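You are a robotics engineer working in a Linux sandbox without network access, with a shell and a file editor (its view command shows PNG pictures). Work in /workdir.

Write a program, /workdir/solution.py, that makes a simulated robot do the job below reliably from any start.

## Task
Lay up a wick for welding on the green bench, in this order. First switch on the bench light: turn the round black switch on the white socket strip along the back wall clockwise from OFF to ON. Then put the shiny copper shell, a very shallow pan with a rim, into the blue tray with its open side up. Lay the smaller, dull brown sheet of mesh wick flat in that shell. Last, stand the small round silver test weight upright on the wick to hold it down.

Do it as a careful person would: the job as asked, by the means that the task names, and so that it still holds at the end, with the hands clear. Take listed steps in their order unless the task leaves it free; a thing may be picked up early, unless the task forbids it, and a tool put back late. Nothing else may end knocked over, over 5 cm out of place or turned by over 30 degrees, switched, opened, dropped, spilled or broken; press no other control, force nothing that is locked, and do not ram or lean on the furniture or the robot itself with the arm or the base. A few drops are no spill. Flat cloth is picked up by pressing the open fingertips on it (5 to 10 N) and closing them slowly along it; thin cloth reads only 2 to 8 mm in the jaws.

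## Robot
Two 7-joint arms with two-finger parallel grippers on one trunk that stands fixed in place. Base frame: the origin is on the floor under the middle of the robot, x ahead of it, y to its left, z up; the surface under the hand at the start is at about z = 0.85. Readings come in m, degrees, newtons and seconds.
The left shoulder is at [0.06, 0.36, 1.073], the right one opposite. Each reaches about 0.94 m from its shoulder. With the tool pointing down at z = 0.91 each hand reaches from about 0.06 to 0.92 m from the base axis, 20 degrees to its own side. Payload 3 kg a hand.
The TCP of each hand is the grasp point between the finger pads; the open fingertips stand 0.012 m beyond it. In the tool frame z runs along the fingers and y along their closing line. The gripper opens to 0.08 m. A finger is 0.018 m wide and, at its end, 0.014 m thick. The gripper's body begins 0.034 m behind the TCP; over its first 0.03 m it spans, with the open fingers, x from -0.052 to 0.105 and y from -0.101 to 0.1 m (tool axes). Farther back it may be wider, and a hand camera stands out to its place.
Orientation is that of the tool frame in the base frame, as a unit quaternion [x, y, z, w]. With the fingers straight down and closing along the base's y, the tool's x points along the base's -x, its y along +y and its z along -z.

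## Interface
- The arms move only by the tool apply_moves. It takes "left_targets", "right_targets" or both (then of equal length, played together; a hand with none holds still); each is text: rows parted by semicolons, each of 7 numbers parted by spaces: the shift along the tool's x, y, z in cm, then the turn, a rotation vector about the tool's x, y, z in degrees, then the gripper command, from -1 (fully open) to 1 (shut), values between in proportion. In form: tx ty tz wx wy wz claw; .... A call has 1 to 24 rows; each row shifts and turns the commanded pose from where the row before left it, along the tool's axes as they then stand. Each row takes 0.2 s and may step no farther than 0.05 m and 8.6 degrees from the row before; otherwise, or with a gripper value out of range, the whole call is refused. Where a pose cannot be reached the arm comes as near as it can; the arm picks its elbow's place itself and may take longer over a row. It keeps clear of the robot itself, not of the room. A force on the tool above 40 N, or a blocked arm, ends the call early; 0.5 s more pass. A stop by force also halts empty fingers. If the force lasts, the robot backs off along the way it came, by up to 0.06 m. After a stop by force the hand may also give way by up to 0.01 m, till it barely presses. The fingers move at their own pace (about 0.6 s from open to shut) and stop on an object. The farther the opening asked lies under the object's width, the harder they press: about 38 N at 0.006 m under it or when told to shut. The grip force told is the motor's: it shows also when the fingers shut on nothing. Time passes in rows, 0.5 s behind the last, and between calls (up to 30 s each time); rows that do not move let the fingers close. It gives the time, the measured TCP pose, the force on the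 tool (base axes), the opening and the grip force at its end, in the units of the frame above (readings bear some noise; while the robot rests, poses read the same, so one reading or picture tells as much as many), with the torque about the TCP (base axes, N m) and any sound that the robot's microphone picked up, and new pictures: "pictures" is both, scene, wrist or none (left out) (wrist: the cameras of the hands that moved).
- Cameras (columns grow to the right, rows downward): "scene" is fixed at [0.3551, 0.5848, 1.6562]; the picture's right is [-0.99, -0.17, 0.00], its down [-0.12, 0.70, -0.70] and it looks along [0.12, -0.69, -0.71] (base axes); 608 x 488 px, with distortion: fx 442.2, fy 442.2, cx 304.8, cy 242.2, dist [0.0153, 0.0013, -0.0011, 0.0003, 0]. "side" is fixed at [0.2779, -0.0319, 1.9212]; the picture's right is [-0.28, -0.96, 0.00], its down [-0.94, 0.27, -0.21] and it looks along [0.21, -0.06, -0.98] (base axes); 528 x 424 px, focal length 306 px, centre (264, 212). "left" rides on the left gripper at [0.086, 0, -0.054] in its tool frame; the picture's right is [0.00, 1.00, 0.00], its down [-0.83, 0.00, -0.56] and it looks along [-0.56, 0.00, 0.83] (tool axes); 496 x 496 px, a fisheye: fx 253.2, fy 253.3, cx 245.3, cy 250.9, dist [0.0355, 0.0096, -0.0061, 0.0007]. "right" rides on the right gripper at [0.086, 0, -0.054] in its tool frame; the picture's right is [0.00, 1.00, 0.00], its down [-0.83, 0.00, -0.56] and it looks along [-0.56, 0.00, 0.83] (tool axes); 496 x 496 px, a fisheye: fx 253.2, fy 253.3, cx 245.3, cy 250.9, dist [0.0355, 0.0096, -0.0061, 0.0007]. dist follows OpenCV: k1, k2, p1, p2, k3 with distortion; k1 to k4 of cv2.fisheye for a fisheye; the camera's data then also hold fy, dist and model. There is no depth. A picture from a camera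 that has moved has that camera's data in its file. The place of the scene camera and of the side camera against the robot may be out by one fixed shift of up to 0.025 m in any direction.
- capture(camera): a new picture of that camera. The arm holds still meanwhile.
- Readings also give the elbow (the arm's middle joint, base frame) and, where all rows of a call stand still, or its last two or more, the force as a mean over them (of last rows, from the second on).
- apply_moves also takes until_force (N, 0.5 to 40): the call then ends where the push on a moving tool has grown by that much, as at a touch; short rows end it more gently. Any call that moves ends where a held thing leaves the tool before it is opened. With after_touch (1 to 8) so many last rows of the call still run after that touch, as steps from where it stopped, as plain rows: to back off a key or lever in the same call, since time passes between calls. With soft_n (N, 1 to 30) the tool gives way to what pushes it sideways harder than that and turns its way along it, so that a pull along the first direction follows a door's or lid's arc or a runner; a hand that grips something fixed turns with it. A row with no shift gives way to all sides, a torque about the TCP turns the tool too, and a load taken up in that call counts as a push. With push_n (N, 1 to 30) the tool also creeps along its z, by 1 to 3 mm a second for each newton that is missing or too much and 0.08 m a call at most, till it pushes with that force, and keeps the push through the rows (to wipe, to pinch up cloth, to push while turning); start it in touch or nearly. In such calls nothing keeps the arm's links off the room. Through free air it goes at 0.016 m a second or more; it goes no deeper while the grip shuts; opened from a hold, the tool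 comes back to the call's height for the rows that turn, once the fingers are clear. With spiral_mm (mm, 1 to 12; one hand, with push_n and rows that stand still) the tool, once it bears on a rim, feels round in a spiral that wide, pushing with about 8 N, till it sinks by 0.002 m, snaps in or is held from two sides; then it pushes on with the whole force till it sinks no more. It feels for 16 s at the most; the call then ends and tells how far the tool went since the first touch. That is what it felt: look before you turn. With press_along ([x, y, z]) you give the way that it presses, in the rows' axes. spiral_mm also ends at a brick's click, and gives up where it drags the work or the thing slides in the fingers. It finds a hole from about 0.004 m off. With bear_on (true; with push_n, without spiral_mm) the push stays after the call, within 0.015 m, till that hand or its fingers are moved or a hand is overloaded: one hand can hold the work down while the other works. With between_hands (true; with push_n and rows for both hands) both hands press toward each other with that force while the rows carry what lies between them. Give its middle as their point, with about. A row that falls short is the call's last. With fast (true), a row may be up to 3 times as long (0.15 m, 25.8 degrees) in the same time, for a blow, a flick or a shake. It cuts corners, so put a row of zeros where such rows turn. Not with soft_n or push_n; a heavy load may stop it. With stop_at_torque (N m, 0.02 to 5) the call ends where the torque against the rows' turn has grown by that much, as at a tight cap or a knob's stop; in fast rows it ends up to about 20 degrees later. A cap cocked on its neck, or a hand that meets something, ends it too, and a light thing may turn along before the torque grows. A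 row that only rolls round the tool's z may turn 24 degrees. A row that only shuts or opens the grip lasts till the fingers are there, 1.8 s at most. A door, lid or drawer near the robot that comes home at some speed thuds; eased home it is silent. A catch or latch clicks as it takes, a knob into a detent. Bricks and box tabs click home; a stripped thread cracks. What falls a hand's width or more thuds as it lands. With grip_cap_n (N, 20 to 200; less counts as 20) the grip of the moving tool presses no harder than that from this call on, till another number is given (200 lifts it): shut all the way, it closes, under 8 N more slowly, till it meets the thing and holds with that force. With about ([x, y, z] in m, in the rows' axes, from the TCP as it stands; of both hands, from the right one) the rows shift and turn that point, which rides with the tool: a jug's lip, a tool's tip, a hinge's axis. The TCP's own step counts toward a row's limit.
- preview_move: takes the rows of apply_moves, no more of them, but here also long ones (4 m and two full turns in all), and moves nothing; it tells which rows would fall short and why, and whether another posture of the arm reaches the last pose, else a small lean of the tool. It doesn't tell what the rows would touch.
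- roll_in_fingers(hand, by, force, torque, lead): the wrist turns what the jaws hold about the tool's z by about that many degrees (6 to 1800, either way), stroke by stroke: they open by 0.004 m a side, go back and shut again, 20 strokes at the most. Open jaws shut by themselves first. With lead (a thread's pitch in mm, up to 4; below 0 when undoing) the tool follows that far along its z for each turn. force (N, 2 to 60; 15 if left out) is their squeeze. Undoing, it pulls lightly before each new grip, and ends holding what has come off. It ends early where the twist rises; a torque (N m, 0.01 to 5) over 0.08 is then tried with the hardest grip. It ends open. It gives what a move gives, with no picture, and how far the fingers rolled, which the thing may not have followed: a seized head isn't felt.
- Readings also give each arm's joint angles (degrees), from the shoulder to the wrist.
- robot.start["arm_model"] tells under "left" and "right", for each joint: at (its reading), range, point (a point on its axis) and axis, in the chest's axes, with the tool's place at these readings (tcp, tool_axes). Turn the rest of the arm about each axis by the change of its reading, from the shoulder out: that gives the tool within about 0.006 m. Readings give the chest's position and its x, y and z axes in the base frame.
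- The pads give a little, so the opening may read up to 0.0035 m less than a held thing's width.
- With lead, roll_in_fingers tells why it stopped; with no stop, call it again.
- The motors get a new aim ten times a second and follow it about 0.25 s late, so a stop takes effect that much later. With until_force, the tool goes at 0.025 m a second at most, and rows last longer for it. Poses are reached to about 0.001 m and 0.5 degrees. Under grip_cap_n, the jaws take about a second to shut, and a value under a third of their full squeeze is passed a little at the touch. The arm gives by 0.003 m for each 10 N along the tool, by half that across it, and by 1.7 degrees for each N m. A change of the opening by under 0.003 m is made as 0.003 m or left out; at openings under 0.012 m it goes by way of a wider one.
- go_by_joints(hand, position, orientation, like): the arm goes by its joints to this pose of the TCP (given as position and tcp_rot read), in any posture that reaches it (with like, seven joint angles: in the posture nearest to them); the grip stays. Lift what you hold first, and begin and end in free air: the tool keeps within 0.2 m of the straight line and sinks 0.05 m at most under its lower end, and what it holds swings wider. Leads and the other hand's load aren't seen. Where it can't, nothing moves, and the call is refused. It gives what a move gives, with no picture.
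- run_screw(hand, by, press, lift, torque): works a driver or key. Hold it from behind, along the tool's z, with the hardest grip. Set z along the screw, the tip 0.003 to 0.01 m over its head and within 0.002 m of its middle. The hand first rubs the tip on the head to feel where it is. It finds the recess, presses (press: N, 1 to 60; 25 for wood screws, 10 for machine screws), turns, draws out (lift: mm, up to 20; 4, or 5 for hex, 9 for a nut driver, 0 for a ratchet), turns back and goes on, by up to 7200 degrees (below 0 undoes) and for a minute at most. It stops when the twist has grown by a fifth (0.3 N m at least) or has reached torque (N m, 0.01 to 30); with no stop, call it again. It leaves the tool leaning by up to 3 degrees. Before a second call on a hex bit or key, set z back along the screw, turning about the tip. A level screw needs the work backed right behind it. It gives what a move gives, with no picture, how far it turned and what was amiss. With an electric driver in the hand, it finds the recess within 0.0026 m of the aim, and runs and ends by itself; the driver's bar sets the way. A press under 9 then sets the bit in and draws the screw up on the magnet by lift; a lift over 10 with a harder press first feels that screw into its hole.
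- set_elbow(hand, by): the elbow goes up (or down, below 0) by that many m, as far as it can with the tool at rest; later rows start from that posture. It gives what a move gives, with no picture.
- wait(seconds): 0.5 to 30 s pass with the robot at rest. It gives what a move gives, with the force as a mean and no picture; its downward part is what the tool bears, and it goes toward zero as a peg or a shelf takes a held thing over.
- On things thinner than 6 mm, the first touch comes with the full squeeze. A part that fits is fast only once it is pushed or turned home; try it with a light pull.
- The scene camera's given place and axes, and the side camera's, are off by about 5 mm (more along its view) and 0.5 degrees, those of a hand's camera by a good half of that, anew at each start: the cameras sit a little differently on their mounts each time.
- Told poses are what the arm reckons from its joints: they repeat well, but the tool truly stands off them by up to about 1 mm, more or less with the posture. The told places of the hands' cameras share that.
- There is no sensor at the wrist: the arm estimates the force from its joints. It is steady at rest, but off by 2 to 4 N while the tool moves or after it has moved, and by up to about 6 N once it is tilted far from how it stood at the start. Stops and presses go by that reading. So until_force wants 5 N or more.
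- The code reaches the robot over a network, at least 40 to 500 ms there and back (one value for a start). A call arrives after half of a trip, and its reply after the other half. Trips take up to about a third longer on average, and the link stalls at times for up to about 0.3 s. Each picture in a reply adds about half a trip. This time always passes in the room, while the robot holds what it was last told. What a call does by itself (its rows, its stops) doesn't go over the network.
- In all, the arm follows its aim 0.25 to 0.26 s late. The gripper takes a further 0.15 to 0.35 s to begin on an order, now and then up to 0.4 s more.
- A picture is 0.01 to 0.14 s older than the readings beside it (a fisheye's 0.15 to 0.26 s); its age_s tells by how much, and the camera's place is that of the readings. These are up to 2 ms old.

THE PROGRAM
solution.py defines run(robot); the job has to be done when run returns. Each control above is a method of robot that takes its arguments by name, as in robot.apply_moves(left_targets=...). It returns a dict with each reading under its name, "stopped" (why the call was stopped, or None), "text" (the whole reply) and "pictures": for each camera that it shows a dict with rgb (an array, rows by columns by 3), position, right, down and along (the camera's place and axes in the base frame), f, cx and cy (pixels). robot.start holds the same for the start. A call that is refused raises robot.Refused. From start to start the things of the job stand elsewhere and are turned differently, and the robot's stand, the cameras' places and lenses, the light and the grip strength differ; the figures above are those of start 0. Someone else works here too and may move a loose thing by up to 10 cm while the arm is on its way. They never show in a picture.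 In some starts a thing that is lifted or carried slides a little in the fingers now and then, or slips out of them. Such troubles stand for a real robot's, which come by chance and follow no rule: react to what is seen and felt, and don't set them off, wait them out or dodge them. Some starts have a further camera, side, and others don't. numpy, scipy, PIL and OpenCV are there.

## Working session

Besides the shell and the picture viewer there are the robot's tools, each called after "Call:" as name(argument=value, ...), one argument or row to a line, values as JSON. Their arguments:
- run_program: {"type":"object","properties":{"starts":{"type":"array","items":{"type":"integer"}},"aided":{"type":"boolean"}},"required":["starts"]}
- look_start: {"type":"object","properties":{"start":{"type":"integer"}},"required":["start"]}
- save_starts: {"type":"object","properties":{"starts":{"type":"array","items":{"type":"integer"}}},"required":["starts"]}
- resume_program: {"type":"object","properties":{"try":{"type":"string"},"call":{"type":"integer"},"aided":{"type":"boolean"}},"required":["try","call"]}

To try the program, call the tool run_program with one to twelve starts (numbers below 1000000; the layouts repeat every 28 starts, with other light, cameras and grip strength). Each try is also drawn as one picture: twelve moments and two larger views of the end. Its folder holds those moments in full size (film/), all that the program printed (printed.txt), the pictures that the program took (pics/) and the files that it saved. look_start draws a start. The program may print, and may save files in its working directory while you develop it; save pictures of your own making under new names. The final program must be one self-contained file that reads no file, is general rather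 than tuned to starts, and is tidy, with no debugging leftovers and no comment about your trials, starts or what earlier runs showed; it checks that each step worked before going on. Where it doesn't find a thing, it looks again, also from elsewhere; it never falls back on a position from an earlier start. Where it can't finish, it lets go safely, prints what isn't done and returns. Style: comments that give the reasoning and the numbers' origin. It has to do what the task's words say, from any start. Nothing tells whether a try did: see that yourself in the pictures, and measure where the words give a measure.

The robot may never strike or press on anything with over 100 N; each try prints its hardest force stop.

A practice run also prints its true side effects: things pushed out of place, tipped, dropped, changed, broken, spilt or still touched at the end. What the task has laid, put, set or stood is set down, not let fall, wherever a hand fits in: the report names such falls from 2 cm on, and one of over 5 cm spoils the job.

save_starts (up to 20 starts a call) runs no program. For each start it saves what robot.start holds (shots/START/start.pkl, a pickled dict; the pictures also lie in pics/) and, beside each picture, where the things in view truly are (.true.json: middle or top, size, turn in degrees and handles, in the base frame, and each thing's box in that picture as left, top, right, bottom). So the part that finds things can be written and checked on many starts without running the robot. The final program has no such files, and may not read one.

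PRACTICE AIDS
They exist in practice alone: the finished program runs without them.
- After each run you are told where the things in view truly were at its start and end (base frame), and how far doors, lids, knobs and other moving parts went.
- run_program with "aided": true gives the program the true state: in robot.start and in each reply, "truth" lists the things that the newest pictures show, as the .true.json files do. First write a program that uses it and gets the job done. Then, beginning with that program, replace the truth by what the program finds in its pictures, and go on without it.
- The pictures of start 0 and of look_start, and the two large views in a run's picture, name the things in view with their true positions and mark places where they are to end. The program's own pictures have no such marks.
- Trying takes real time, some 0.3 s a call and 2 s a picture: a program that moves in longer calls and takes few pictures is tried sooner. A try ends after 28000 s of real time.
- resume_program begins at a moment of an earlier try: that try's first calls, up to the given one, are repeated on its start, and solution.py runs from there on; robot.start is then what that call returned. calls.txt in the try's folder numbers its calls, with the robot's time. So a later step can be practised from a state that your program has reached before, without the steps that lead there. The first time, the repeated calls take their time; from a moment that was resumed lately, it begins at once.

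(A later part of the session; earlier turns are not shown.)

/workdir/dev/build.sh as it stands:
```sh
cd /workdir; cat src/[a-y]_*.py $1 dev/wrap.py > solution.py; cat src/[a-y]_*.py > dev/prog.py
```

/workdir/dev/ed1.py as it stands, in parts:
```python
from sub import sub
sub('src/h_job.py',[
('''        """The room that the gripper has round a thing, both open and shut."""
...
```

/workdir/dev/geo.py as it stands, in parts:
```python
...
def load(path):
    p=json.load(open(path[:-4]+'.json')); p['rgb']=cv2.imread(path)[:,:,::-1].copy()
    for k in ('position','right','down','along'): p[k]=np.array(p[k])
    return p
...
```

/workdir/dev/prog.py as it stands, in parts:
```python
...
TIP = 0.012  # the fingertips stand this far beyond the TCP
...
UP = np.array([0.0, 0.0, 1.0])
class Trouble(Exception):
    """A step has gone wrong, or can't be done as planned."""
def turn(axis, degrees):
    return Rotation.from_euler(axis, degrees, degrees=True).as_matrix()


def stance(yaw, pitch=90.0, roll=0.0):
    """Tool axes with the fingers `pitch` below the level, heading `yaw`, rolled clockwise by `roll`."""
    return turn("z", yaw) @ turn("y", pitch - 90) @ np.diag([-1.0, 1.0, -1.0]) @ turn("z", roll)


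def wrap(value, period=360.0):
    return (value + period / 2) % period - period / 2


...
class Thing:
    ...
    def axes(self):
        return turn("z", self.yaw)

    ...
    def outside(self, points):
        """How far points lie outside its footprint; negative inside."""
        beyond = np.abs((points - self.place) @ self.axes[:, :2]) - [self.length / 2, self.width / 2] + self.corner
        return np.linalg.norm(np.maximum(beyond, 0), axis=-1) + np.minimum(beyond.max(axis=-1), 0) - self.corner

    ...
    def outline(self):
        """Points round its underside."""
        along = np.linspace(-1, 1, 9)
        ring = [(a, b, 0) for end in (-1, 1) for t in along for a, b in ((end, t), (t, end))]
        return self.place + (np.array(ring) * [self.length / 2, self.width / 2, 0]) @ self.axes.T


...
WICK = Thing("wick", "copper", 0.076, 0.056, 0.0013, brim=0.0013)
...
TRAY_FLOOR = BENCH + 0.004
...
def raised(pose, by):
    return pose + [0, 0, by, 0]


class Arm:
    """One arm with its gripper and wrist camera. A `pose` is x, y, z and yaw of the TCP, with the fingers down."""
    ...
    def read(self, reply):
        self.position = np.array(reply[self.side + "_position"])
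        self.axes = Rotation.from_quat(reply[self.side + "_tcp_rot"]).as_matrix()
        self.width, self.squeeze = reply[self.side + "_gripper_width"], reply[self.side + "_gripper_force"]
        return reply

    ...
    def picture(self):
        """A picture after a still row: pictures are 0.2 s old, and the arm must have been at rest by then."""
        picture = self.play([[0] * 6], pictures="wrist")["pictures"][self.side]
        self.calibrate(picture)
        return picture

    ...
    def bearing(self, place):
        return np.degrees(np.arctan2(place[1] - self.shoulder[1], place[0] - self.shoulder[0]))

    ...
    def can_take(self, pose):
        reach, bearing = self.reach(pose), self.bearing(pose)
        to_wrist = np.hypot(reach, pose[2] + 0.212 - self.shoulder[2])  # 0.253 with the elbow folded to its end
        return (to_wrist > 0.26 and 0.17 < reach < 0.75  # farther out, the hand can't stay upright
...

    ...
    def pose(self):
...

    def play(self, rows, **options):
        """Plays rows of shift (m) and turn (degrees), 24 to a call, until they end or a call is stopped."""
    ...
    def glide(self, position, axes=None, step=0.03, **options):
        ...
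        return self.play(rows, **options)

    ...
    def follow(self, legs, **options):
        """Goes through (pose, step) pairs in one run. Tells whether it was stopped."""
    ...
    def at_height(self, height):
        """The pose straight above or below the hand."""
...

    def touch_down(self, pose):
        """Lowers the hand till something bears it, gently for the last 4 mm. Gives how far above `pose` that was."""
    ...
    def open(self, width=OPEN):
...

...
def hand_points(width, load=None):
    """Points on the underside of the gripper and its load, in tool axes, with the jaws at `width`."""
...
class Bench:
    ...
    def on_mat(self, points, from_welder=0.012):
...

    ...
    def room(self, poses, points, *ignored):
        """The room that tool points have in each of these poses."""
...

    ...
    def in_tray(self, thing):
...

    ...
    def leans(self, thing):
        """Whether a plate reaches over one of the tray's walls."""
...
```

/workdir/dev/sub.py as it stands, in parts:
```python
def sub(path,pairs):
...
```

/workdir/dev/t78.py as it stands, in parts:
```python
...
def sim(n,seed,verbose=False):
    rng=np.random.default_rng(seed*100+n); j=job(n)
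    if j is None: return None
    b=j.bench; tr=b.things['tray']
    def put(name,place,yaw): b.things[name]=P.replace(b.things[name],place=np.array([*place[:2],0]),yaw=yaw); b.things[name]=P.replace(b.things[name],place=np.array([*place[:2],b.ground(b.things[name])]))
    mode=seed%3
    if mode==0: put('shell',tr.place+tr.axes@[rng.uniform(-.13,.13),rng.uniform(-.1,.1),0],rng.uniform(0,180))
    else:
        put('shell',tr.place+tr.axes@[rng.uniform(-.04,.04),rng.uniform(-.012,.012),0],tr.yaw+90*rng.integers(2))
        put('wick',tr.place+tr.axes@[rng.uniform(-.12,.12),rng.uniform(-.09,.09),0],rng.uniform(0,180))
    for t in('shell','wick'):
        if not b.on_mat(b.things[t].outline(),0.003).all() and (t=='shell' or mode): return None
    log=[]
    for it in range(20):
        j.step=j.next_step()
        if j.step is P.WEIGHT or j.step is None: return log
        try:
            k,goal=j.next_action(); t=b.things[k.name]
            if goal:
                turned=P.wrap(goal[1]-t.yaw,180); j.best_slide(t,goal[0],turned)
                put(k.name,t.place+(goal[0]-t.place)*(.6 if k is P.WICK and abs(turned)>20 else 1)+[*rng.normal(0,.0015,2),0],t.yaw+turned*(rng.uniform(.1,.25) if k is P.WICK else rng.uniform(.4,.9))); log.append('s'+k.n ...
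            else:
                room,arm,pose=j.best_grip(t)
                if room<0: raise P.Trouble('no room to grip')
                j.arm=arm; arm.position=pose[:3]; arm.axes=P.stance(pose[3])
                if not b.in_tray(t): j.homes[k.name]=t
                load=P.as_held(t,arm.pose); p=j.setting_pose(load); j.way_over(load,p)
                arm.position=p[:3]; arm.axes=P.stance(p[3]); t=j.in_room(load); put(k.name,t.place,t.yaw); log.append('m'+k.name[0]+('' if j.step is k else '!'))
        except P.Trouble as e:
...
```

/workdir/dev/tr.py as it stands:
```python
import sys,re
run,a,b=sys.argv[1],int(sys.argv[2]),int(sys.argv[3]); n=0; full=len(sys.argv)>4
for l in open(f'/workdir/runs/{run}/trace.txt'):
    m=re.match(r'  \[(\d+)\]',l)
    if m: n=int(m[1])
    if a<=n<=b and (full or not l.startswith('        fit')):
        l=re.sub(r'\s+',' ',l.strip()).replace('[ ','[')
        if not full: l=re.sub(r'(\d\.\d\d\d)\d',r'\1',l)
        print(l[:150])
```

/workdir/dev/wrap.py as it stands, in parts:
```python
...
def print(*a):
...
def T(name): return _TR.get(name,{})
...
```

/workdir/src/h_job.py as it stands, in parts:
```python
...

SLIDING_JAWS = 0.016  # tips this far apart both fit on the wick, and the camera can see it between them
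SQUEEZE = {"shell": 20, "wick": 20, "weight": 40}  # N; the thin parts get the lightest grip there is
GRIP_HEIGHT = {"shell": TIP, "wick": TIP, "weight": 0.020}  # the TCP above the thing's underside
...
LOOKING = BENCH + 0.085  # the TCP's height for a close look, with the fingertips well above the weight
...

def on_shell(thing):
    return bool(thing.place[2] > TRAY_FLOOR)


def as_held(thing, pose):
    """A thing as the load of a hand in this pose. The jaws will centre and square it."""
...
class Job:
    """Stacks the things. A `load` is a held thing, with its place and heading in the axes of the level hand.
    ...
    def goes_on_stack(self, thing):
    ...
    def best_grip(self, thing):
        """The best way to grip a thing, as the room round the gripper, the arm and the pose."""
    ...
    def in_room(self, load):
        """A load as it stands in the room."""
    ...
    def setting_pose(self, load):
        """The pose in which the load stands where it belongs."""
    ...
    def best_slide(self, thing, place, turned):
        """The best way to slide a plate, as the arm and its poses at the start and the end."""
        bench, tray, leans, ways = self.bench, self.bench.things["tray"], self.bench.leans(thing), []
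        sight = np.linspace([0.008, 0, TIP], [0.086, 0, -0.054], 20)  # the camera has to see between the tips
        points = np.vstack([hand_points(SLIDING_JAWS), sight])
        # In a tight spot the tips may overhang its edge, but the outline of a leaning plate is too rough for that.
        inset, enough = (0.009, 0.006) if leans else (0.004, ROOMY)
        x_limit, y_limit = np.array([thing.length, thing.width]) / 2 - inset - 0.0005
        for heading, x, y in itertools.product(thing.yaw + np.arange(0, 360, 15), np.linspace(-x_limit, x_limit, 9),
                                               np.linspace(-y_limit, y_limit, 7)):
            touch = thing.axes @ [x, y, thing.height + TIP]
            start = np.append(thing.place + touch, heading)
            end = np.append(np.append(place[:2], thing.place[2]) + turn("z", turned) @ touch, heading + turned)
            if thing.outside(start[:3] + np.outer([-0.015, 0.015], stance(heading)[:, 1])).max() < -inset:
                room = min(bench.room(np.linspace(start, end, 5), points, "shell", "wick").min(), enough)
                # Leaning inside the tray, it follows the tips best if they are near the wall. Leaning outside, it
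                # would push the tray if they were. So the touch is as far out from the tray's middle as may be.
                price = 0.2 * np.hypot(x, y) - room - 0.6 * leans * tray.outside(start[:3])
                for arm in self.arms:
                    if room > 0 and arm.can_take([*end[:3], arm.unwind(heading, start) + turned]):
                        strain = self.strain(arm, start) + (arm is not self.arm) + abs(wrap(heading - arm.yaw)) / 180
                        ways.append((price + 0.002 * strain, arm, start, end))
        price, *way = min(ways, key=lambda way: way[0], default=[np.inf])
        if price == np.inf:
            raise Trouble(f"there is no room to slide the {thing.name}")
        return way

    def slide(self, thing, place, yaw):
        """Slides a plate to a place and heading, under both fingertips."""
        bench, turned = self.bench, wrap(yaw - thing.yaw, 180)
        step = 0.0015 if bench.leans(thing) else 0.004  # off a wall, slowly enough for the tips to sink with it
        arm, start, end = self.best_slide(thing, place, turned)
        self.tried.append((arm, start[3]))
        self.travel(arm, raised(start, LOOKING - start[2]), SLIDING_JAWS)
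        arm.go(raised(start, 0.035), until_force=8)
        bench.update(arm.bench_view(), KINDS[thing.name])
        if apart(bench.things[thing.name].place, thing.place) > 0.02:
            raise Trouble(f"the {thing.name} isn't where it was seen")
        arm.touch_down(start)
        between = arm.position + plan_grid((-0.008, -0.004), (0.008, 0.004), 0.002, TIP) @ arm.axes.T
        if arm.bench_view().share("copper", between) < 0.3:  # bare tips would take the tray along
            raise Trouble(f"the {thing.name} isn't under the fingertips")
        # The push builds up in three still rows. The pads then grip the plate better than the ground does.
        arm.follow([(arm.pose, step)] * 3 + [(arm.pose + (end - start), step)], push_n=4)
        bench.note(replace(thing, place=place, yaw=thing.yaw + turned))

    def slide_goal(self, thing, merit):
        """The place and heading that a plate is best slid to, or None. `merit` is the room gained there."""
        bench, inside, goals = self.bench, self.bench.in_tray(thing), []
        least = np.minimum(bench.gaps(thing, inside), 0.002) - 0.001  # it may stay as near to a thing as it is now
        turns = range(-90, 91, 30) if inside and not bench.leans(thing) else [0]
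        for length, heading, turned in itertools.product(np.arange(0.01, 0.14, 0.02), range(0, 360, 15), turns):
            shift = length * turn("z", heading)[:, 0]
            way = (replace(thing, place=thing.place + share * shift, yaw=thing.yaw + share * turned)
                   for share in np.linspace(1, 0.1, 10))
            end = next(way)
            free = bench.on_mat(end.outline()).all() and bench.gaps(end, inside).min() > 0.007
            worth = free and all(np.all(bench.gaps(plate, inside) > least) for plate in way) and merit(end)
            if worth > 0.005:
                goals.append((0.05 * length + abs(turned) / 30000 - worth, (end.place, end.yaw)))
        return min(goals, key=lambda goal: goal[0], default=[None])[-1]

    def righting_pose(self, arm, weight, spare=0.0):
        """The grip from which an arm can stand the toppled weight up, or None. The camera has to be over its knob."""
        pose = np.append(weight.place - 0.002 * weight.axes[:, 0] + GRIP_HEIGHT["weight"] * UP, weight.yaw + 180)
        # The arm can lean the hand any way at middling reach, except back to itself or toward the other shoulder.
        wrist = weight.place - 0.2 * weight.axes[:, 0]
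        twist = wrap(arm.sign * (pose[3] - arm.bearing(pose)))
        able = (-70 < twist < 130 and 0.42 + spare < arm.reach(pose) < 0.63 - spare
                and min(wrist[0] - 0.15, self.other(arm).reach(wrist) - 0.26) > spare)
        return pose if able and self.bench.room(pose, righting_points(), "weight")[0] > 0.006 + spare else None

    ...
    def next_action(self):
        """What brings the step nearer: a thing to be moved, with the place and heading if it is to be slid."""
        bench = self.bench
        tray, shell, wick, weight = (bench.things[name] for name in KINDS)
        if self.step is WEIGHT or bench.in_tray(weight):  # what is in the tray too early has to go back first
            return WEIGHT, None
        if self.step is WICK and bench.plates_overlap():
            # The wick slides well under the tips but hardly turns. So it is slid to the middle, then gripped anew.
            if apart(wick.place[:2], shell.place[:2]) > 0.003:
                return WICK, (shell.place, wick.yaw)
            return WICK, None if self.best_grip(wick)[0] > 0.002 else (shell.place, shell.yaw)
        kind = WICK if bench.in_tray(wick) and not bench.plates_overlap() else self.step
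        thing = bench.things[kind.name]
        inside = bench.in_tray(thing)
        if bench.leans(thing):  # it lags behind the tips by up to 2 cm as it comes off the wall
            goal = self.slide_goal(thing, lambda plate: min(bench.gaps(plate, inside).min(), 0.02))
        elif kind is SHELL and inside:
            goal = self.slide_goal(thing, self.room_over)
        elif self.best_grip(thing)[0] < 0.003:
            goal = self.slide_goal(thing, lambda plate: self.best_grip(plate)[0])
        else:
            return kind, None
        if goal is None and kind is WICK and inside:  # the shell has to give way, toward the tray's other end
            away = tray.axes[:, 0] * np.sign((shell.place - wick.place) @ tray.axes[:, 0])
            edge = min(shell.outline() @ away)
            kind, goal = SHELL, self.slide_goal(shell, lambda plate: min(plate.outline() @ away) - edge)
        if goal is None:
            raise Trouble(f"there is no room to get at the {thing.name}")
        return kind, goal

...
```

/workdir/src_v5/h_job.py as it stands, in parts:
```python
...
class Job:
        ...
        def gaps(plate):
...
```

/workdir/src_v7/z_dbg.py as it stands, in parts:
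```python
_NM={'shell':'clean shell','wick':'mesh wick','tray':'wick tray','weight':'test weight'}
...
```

```bash
cd /workdir && cat > dev/ed3.py <<'E'
from sub import sub
sub('src/h_job.py',[
('''        """The place and heading that a plate is best slid to, or None. `merit` is the room gained there."""
''','''        """The place and heading that a plate is best slid to, or None. `merit` is the room gained there.

        Turning is the last resort: the shell follows only a third to all of the hand's turn, the wick far less.
        """
'''),
('''        turns = range(-90, 91, 30) if inside and not bench.leans(thing) else [0]
        for length, heading, turned in itertools.product(np.arange(0.01, 0.14, 0.02), range(0, 360, 15), turns):
            shift = length * turn("z", heading)[:, 0]
            way = (replace(thing, place=thing.place + share * shift, yaw=thing.yaw + share * turned)
                   for share in np.linspace(1, 0.1, 10))
''','''        turns = range(-90, 91, 30) if thing.name == "shell" and inside and not bench.leans(thing) else [0]
        for length, heading, turned in itertools.product(np.arange(0.01, 0.14, 0.02), range(0, 360, 15), turns):
            shift = length * turn("z", heading)[:, 0]
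            way = (replace(thing, place=thing.place + share * shift, yaw=thing.yaw + share * followed)
                   for followed in (turned, turned / 3) for share in np.linspace(1, 0.1, 10))
'''),
('''goals.append((0.05 * length + abs(turned) / 30000 - worth, (end.place, end.yaw)))''','''goals.append((0.05 * length + abs(turned) / 30000 + (turned != 0) - worth, (end.place, end.yaw)))'''),
])
E
cd dev && python ed3.py && cd .. && sh dev/build.sh src/z_dbg.py && cd dev && python - <<'E'
s=open('t78.py').read()
s=s.replace("        put('shell',tr.place+tr.axes@[rng.uniform(-.04,.04),rng.uniform(-.012,.012),0],tr.yaw+90*rng.integers(2))\n","""        room,arm,pose=j.best_grip(b.things['shell'])
        if room<0: return None
        j.arm=arm; arm.position=pose[:3]; arm.axes=P.stance(pose[3]); load=P.as_held(b.things['shell'],arm.pose); p=j.setting_pose(load)
        arm.position=p[:3]; arm.axes=P.stance(p[3]); t=j.in_room(load); put('shell',t.place,t.yaw)
""")
s=s.replace("; log.append('s'+k.name[0])","; log.append('s'+k.name[0]+('T' if abs(turned)>1 else '')+('#' if b.leans(b.things[k.name]) else ''))")
open('t78.py','w').write(s)
E
export OMP_NUM_THREADS=1 OPENBLAS_NUM_THREADS=1; time (timeout 570 python t78.py 0 6 > /tmp/a.txt &  timeout 570 python t78.py 6 12 > /tmp/b.txt; wait); cat /tmp/a.txt /tmp/b.txt | cut -c1-220
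```

```text
6 1 ['sw', 'there is no room to get at the wick', 'FAIL', [([0.0, 0.0], -90), ([162.0, -109.0], 20)]]
8 1 ['ss', 'sw', 'ss', 'there is no room to get at the wick', 'FAIL', [([-61.0, -9.0], -90), ([42.0, -2.0], -56)]]
12 1 ['ss', 'there is no room to slide the wick', 'FAIL', [([49.0, -2.0], -90), ([-92.0, 62.0], 52)]]
13 1 ['ss', 'sw', 'ss', 'there is no room to get at the wick', 'FAIL', [([38.0, 3.0], -90), ([-54.0, -16.0], -63)]]
16 1 ['ss', 'sw', 'there is no room to get at the wick', 'FAIL', [([51.0, -0.0], 0), ([-48.0, 5.0], 64)]]
25 1 ['ss', 'there is no room to get at the wick', 'FAIL', [([-51.0, 2.0], 0), ([84.0, -1.0], 52)]]
27 1 ['ss', 'sw', 'there is no room to get at the wick', 'FAIL', [([49.0, 9.0], 0), ([-51.0, -9.0], 76)]]
5 2 ['ss', 'sw', 'ss', 'there is no room to get at the wick', 'FAIL', [([-62.0, -1.0], -90), ([44.0, -2.0], 76)]]
8 2 ['there is no room to slide the wick', 'FAIL', [([-20.0, -12.0], -90), ([109.0, 33.0], -40)]]
16 2 ['ss', 'there is no room to get at the wick', 'FAIL', [([-50.0, 1.0], 0), ([101.0, 41.0], -45)]]
17 2 ['ss', 'sw', 'there is no room to get at the wick', 'FAIL', [([-51.0, -5.0], 0), ([53.0, 2.0], -60)]]
20 2 ['ss', 'there is no room to slide the wick', 'FAIL', [([-61.0, 20.0], -90), ([94.0, -58.0], 61)]]
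6 4 ['ss', 'there is no room to slide the wick', 'FAIL', [([48.0, -4.0], -90), ([-102.0, -76.0], -5)]]
16 4 ['there is no room to slide the wick', 'FAIL', [([0.0, -0.0], 0), ([-119.0, -2.0], -63)]]
19 4 ['there is no room to slide the wick', 'FAIL', [([0.0, 0.0], -90), ([114.0, 51.0], 26)]]
25 4 ['ss', 'there is no room to slide the wick', 'FAIL', [([48.0, -4.0], 0), ([-99.0, -58.0], 0)]]
8 5 ['sw', 'ss', 'ss', 'there is no room to get at the wick', 'FAIL', [([-62.0, -13.0], -90), ([58.0, -6.0], -89)]]
16 5 ['ss', 'sw', 'there is no room to get at the wick', 'FAIL', [([48.0, -3.0], 0), ([-55.0, 13.0], 77)]]
26 5 ['there is no room to slide the wick', 'FAIL', [([-20.0, -12.0], -90), ([-39.0, -82.0], -75)]]
Counter({2: 66, 3: 31, 'FAIL': 19, 5: 6, 4: 5, 1: 4, 6: 3, 7: 2})
5 6 ['there is no room to slide the shell', 'FAIL', [([-101.0, 65.0], 36), ([26.0, -150.0], -70)]]
20 6 ['there is no room to slide the shell', 'FAIL', [([109.0, -8.0], -8), ([94.0, -195.0], 34)]]
8 7 ['there is no room to slide the wick', 'FAIL', [([-20.0, -12.0], -90), ([-11.0, 89.0], 87)]]
12 7 ['ss', 'sw', 'ss', 'there is no room to get at the wick', 'FAIL', [([66.0, -5.0], -90), ([-42.0, -18.0], -39)]]
16 7 ['ss', 'there is no room to get at the wick', 'FAIL', [([-52.0, 4.0], 0), ([82.0, 72.0], 18)]]
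22 7 ['there is no room to slide the wick', 'FAIL', [([20.0, 12.0], -90), ([-7.0, 71.0], -7)]]
24 7 ['ss', 'there is no room to slide the wick', 'FAIL', [([52.0, -1.0], -90), ([-98.0, 67.0], 24)]]
25 8 ['ss', 'sw', 'there is no room to get at the wick', 'FAIL', [([52.0, 1.0], 0), ([-47.0, 11.0], 74)]]
8 10 ['ss', 'sw', 'ss', 'there is no room to get at the wick', 'FAIL', [([64.0, -8.0], -90), ([-46.0, -6.0], -38)]]
17 10 ['ss', 'there is no room to get at the wick', 'FAIL', [([-52.0, -3.0], 0), ([100.0, 58.0], -17)]]
26 11 ['there is no room to slide the wick', 'FAIL', [([-20.0, -12.0], -90), ([-67.0, 46.0], 13)]]
Counter({2: 76, 3: 27, 'FAIL': 11, 5: 8, 4: 7, 1: 6, 6: 6})
real	5m11.578s
user	9m59.428s
sys	0m2.998s
```

```bash
cd /workdir && python dev/tr.py 034_start2859 196 204 | cut -c1-130; python - <<'E'
import pickle
L=pickle.load(open('/workdir/runs/034_start2859/log.pkl','rb'))
import numpy as np
k=L[199]['known']
for n in('wick tray','clean shell','mesh wick'): print(n,k[n]['centre'],k[n]['yaw'])
E
```

```text
[196] 367 apply r [0.455 0.123 0.935] F[-1 -1 0] w0.080 q[48 22 4 110 -2 49 -44]
confirm tray True err [-0. 0.9] z0.0 y-0.1 tilt0
confirm shell True err [-0.5 -0.3] z0.0 y0.3 tilt0
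find wick 0.99 [0.465 0.065 0.854 ] 10.9 err [-0.4 -0.1] z0.0 y-0.1 tilt0
[197] 368 apply r [0.544 0.138 0.934] F[-1 0 0] w0.080 q[43 34 3 91 -2 56 -49]
[198] 369 apply r [0.543 0.137 0.934] F[-2 0 0] w0.080 q[43 33 3 91 -2 55 -49]
confirm tray True err [-0.1 1.2] z0.0 y-0.2 tilt0
find shell 0.96 [0.551 0.078 0.854 ] 101.3 err [0.3 -0.1] z0.0 y0.3 tilt0
next_action ##### step shell: wick (array([0.463 , 0.056, 0.854 ]), np.float64(-19.07258572616434))
[199] 376 apply r [0.465 0.066 0.935] F[-1 -2 0] w0.043 q[44 16 2 118 -1 46 -39]
[200] 378 apply r [0.465 0.066 0.902] F[0 -1 0] w0.015 q[46 20 0 119 0 42 -39]
[201] 378 apply r [0.465 0.066 0.902] F[0 -1 0] w0.015 q[46 20 0 119 0 42 -39]
find wick 0.87 [0.465 0.065 0.854 ] 11.0 err [-0.4 -0.8] z0.0 y-0.0 tilt0
[202] 382 apply r [0.466 0.066 0.868 ] F[0 0 2] w0.015 q[46 24 1 119 0 37 -40] stopped in row 15 (right hand): the force on the to
[203] 383 apply r [0.466 0.066 0.868 ] F[0 0 2] w0.015 q[46 24 1 119 0 37 -40]
[204] 386 apply r [0.463 0.056 0.867] F[-2 -2 5] w0.015 q[50 22 -4 121 3 37 -12]
wick tray [0.506, 0.053, 0.864] -169.0
clean shell [0.551, 0.079, 0.856] -79.0
mesh wick [0.466, 0.066, 0.855] 11.0
```

```bash
cd /workdir && cat > dev/x_turn.py <<'E'

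def run(robot):
    Arm.calibrate=lambda s,p:None
    robot.start.setdefault('chest position',[0,0,1.073]); robot.start.setdefault('pictures',{}); robot.start['pictures'].setdefault('right',None)
    arm=Arm(robot,'right')
    def look():
        arm.picture(); w=T('mesh wick')
        return np.array(w['centre']),w['yaw']
    home=np.array([0.463,0.048,0])
    for gap,push,turned,along in EXP:
        w,wy=look()
        head=arm.yaw+wrap(wy+90*along-arm.yaw,180)
        head=min((head-180,head,head+180),key=lambda h:abs(h+turned/2-arm.bearing(w)-45))
        start=np.array([w[0],w[1],TRAY_FLOOR+WICK.height+TIP,head])
        arm.opening=gap
        arm.follow([(arm.at_height(0.935),0.03),(np.array([*arm.position[:2],0.935,head]),0.03),(raised(start,0.035),0.03)])
        arm.touch_down(start)
        d=(home-w)*[1,1,0]
        p0=arm.pose
        arm.follow([(p0,0.004)]*3+[(p0+np.append(d+[2e-5,0,0],turned),0.004)],push_n=push)
        arm.glide(arm.position+0.02*UP,step=0.005); arm.glide([*arm.position[:2],0.935])
        w2,wy2=look()
        print(f'gap {gap} push {push} turn {turned} shift {(d*1000).round()[:2]}: wick turned {wrap(wy2-wy,180)} moved {((w2-w)*1000).round()[:2]} tray',T('wick tray')['centre'])
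EXP=[(0.016,4,0,1),(0.016,4,-40,1),(0.040,4,-40,1),(0.040,4,40,1),(0.040,8,-40,1),(0.046,4,40,1),(0.046,8,-60,1),(0.056,4,60,1),(0.040,2,-40,1)]
E
sh dev/build.sh dev/x_turn.py
```

```text
(no output)
```

Call:
resume_program(
  try="034_start2859",
  call=198,
  aided=true,
)

```text
start 2859: the program ran to its end; ended at 487 s after 63 calls; force stops 0; side effects: none; picture: runs/044_start2859/film.png
truly, at the start (base frame, m): wick bench light switch middle [0.929, 0.03, 1.05], turned to 0.0 degrees (shut 0.0, open 90.0); clean shell middle [0.272, -0.128, 0.852], turned -73.0 degrees; wick tray top [0.505, 0.053, 0.854], turned -169.0 degrees; mesh wick middle [0.398, 0.278, 0.851], turned -86.0 degrees; test weight middle [0.266, 0.095, 0.872], turned -140.0 degrees; spot welder power switch middle [0.548, -0.17, 0.91], turned to 0.0 degrees (shut 0.0, open 90.0); spot welder ram middle [0.635, -0.4, 1.049], slid to -0.0 (shut 0.0, open 0.04); spot welder lever middle [0.673, -0.451, 1.172], turned to -0.0 degrees (shut 0.0, open 75.0); wick tray middle [0.505, 0.053, 0.864], turned -169.0 degrees; powder can middle [0.764, -0.149, 1.574], turned -88.0 degrees
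truly, at the end (base frame, m): wick bench light switch middle [0.929, 0.03, 1.05], turned to 90.0 degrees (shut 0.0, open 90.0); clean shell middle [0.551, 0.079, 0.856], turned -79.0 degrees; wick tray top [0.506, 0.053, 0.854], turned -169.0 degrees; mesh wick middle [0.465, 0.046, 0.855], turned -13.0 degrees; test weight middle [0.266, 0.095, 0.872], turned -140.0 degrees; wick tray middle [0.506, 0.053, 0.864], turned -169.0 degrees; spot welder power switch middle [0.548, -0.17, 0.91], turned to 0.0 degrees (shut 0.0, open 90.0); contact thermometer middle [0.375, 0.814, 0.862], turned 70.0 degrees
truly, parts that move: wick bench light switch turns from 0 (shut) to 90 (open) degrees: 0 at the start, 0 to 90 on the way, 90 at the end; spot welder power switch turns from 0 (shut) to 90 (open) degrees: 0 at the start, 0 to 0 on the way, 0 at the end; spot welder ram slides from 0 (shut) to 40 (open) mm: -0 at the start, -0 to -0 on the way, -0 at the end; spot welder lever turns from 0 (shut) to 75 (open) degrees: -0 at the start, -0 to -0 on the way, -0 at the end
gap 0.016 push 4 turn 0 shift [ -3. -18.]: wick turned 1.0 moved [ -2. -14.] tray [0.506, 0.053, 0.864]
gap 0.016 push 4 turn -40 shift [-1. -4.]: wick turned -5.0 moved [-4.  3.] tray [0.506, 0.053, 0.864]
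gap 0.04 push 4 turn -40 shift [ 3. -7.]: wick turned -15.0 moved [ 2. -3.] tray [0.506, 0.053, 0.864]
gap 0.04 push 4 turn 40 shift [ 1. -4.]: wick turned 13.0 moved [ 1. -4.] tray [0.506, 0.053, 0.864]
gap 0.04 push 8 turn -40 shift [0. 0.]: wick turned -19.0 moved [0. 2.] tray [0.506, 0.053, 0.864]
gap 0.046 push 4 turn 40 shift [ 0. -2.]: wick turned 18.0 moved [ 3. -5.] tray [0.506, 0.053, 0.864]
gap 0.046 push 8 turn -60 shift [-3.  3.]: wick turned -36.0 moved [-2.  6.] tray [0.506, 0.053, 0.864]
gap 0.056 push 4 turn 60 shift [-1. -3.]: wick turned 25.0 moved [-1. -7.] tray [0.506, 0.053, 0.864]
gap 0.04 push 2 turn -40 shift [0. 4.]: wick turned -6.0 moved [2. 2.] tray [0.506, 0.053, 0.864]
```

```bash
cd /workdir && cat > dev/ed4.py <<'E'
from sub import sub
s=open('/workdir/src/h_job.py').read()
a=s.index('    def slide_goal('); b=s.index('    def righting_pose(')
s=s[:a]+'''    def slide_goal(self, thing, merit):
        """The place and heading that a plate is best slid to, or None. `merit` is the room gained there.

        It is turned as little as may be, since it may follow no more than a third of the hand's turn.
        """
        bench, inside, goals = self.bench, self.bench.in_tray(thing), []
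        least = np.minimum(bench.gaps(thing, inside), 0.002) - 0.001  # it may stay as near to a thing as it is now
        for turned in (0, -30, 30, -60, 60, -90, 90) if inside and not bench.leans(thing) else [0]:
            for length, heading in itertools.product(np.geomspace(0.008, 0.13, 12), range(0, 360, 15)):
                shift = length * turn("z", heading)[:, 0]
                way = (replace(thing, place=thing.place + share * shift, yaw=thing.yaw + share * followed)
                       for followed in (turned, turned / 3) for share in np.linspace(1, 0.1, 10))
                end = next(way)
                free = bench.on_mat(end.outline()).all() and bench.gaps(end, inside).min() > 0.006
                worth = free and all(np.all(bench.gaps(plate, inside) > least) for plate in way) and merit(end)
                if worth > 0.005:
                    goals.append((0.05 * length - worth, (end.place, end.yaw)))
            if goals:
                break
        return min(goals, key=lambda goal: goal[0], default=[None])[-1]

'''+s[b:]
open('/workdir/src/h_job.py','w').write(s)
sub('src/h_job.py',[
('''SLIDING_JAWS = 0.016  # tips this far apart both fit on the wick, and the camera can see it between them
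''',''),
('''def on_shell(thing):''','''def sliding_jaws(plate, turned):
    """The opening for sliding a plate: enough to see it between the tips, and for a turn as much as fits on it."""
    return plate.length - 0.036 if turned else 0.016


def on_shell(thing):'''),
('''        points = np.vstack([hand_points(SLIDING_JAWS), sight])
''','''        width = sliding_jaws(thing, turned)
        points, tips = np.vstack([hand_points(width), sight]), np.multiply([-1, 1], width / 2 + 0.007)
'''),
('''np.outer([-0.015, 0.015], stance(heading)[:, 1])''','''np.outer(tips, stance(heading)[:, 1])'''),
('''raised(start, LOOKING - start[2]), SLIDING_JAWS)''','''raised(start, LOOKING - start[2]), sliding_jaws(thing, turned))'''),
])
E
cd dev && python ed4.py && cd .. && sh dev/build.sh src/z_dbg.py && cd dev && python - <<'E'
s=open('t78.py').read()
s=s.replace("rng.uniform(.1,.25) if k is P.WICK else rng.uniform(.4,.9)","rng.uniform(.3,.5) if k is P.WICK else rng.uniform(.5,.95)")
s=s.replace("(.6 if k is P.WICK and abs(turned)>20 else 1)","rng.uniform(.8,1)")
# a plate over a wall leans: give its touch some height
s=s.replace("    log=[]\n","    log=[]\n    if mode and b.leans(b.things['wick']) and abs(tr.outside(b.things['wick'].place)+.003)<0.012: return None\n")
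open('t78.py','w').write(s)
E
export OMP_NUM_THREADS=1 OPENBLAS_NUM_THREADS=1; time (timeout 570 python t78.py 0 6 > /tmp/a.txt &  timeout 570 python t78.py 6 12 > /tmp/b.txt; wait); cat /tmp/a.txt /tmp/b.txt | cut -c1-220
```

```text
8 1 ['ss', 'sw', 'ss', 'there is no room to get at the wick', 'FAIL', [([-64.0, 20.0], -90), ([41.0, 2.0], -56)]]
12 1 ['ss', 'there is no room to slide the wick', 'FAIL', [([52.0, -0.0], -90), ([-92.0, 62.0], 52)]]
20 2 ['ss', 'there is no room to slide the wick', 'FAIL', [([-62.0, 10.0], -90), ([94.0, -58.0], 61)]]
5 4 ['ss', 'sw', 'ss', 'there is no room to get at the wick', 'FAIL', [([-66.0, 1.0], -90), ([51.0, -14.0], 53)]]
16 4 ['there is no room to slide the wick', 'FAIL', [([0.0, -0.0], 0), ([-119.0, -2.0], -63)]]
22 4 ['sw', 'sw', 'there is no room to slide the wick', 'FAIL', [([20.0, 12.0], -90), ([21.0, 12.0], -8)]]
5 5 ['ss', 'sw', 'there is no room to get at the wick', 'FAIL', [([-60.0, -3.0], -90), ([50.0, -1.0], -69)]]
8 5 ['sw', 'ss', 'ss', 'there is no room to get at the wick', 'FAIL', [([-65.0, 16.0], -90), ([65.0, -14.0], -89)]]
Counter({3: 40, 2: 26, 4: 14, 'FAIL': 8, 5: 6, 1: 5, 6: 3})
5 6 ['there is no room to slide the shell', 'FAIL', [([-101.0, 65.0], 36), ([26.0, -150.0], -70)]]
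20 6 ['there is no room to slide the shell', 'FAIL', [([109.0, -8.0], -8), ([94.0, -195.0], 34)]]
8 10 ['ss', 'sw', 'ss', 'there is no room to get at the wick', 'FAIL', [([65.0, -12.0], -90), ([-44.0, 22.0], -38)]]
26 11 ['there is no room to slide the wick', 'FAIL', [([-20.0, -12.0], -90), ([-67.0, 46.0], 13)]]
Counter({3: 44, 2: 33, 5: 9, 4: 8, 1: 5, 6: 5, 'FAIL': 4})
real	7m17.201s
user	13m5.611s
sys	0m3.767s
```

```bash
cd /workdir && cat > dev/ed5.py <<'E'
from sub import sub
sub('src/h_job.py',[
('''            return WICK, None if self.best_grip(wick)[0] > 0.002 else (shell.place, shell.yaw)
''','''            if self.best_grip(wick)[0] < 0.002:
                return WICK, (shell.place, wick.yaw + np.clip(wrap(shell.yaw - wick.yaw, 180), -30, 30))
            return WICK, None
''')])
E
cd dev && python ed5.py && cd .. && cat > dev/x_askew.py <<'E'
# practice only: let the wick go askew somewhere over the tray
_N=[2]; _carry=Job.carry; _rng=None
def _c(self,legs):
    global _rng
    arm=self.arm; k=arm.load
    _rng=_rng or np.random.default_rng(int(abs(arm.position[0])*1e6))
    if k is None or k.name!='wick' or _N[0]<=0 or len(legs)<3 or not self.goes_on_stack(k) or self.bench.in_tray(self.in_room(k)): return _carry(self,legs)
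    _N[0]-=1; _carry(self,legs); tray=self.bench.things['tray']
    for _ in range(200):
        p=arm.pose+np.append(tray.axes@[_rng.uniform(-.07,.07),_rng.uniform(-.02,.02),0],_rng.uniform(-90,90))
        if arm.can_take(p) and self.bench.room(np.linspace(arm.pose,p,8),hand_points(0.07,k),'wick').min()>0.004: break
    _carry(self,[(p,0.02)])
    arm.open(k.span+0.01); arm.play([[0]*6]*2)
    t=T(_NM[k.name]); _print('DROP',((p[:3]-self.bench.things['shell'].place)@tray.axes*1000).round()[:2],round(wrap(p[3]-self.bench.things['shell'].yaw,180)),'call',len(_LOG))
    raise Trouble('dropped')
Job.carry=_c
E
sh dev/build.sh "src/z_dbg.py dev/x_askew.py"
```

```text
(no output)
```

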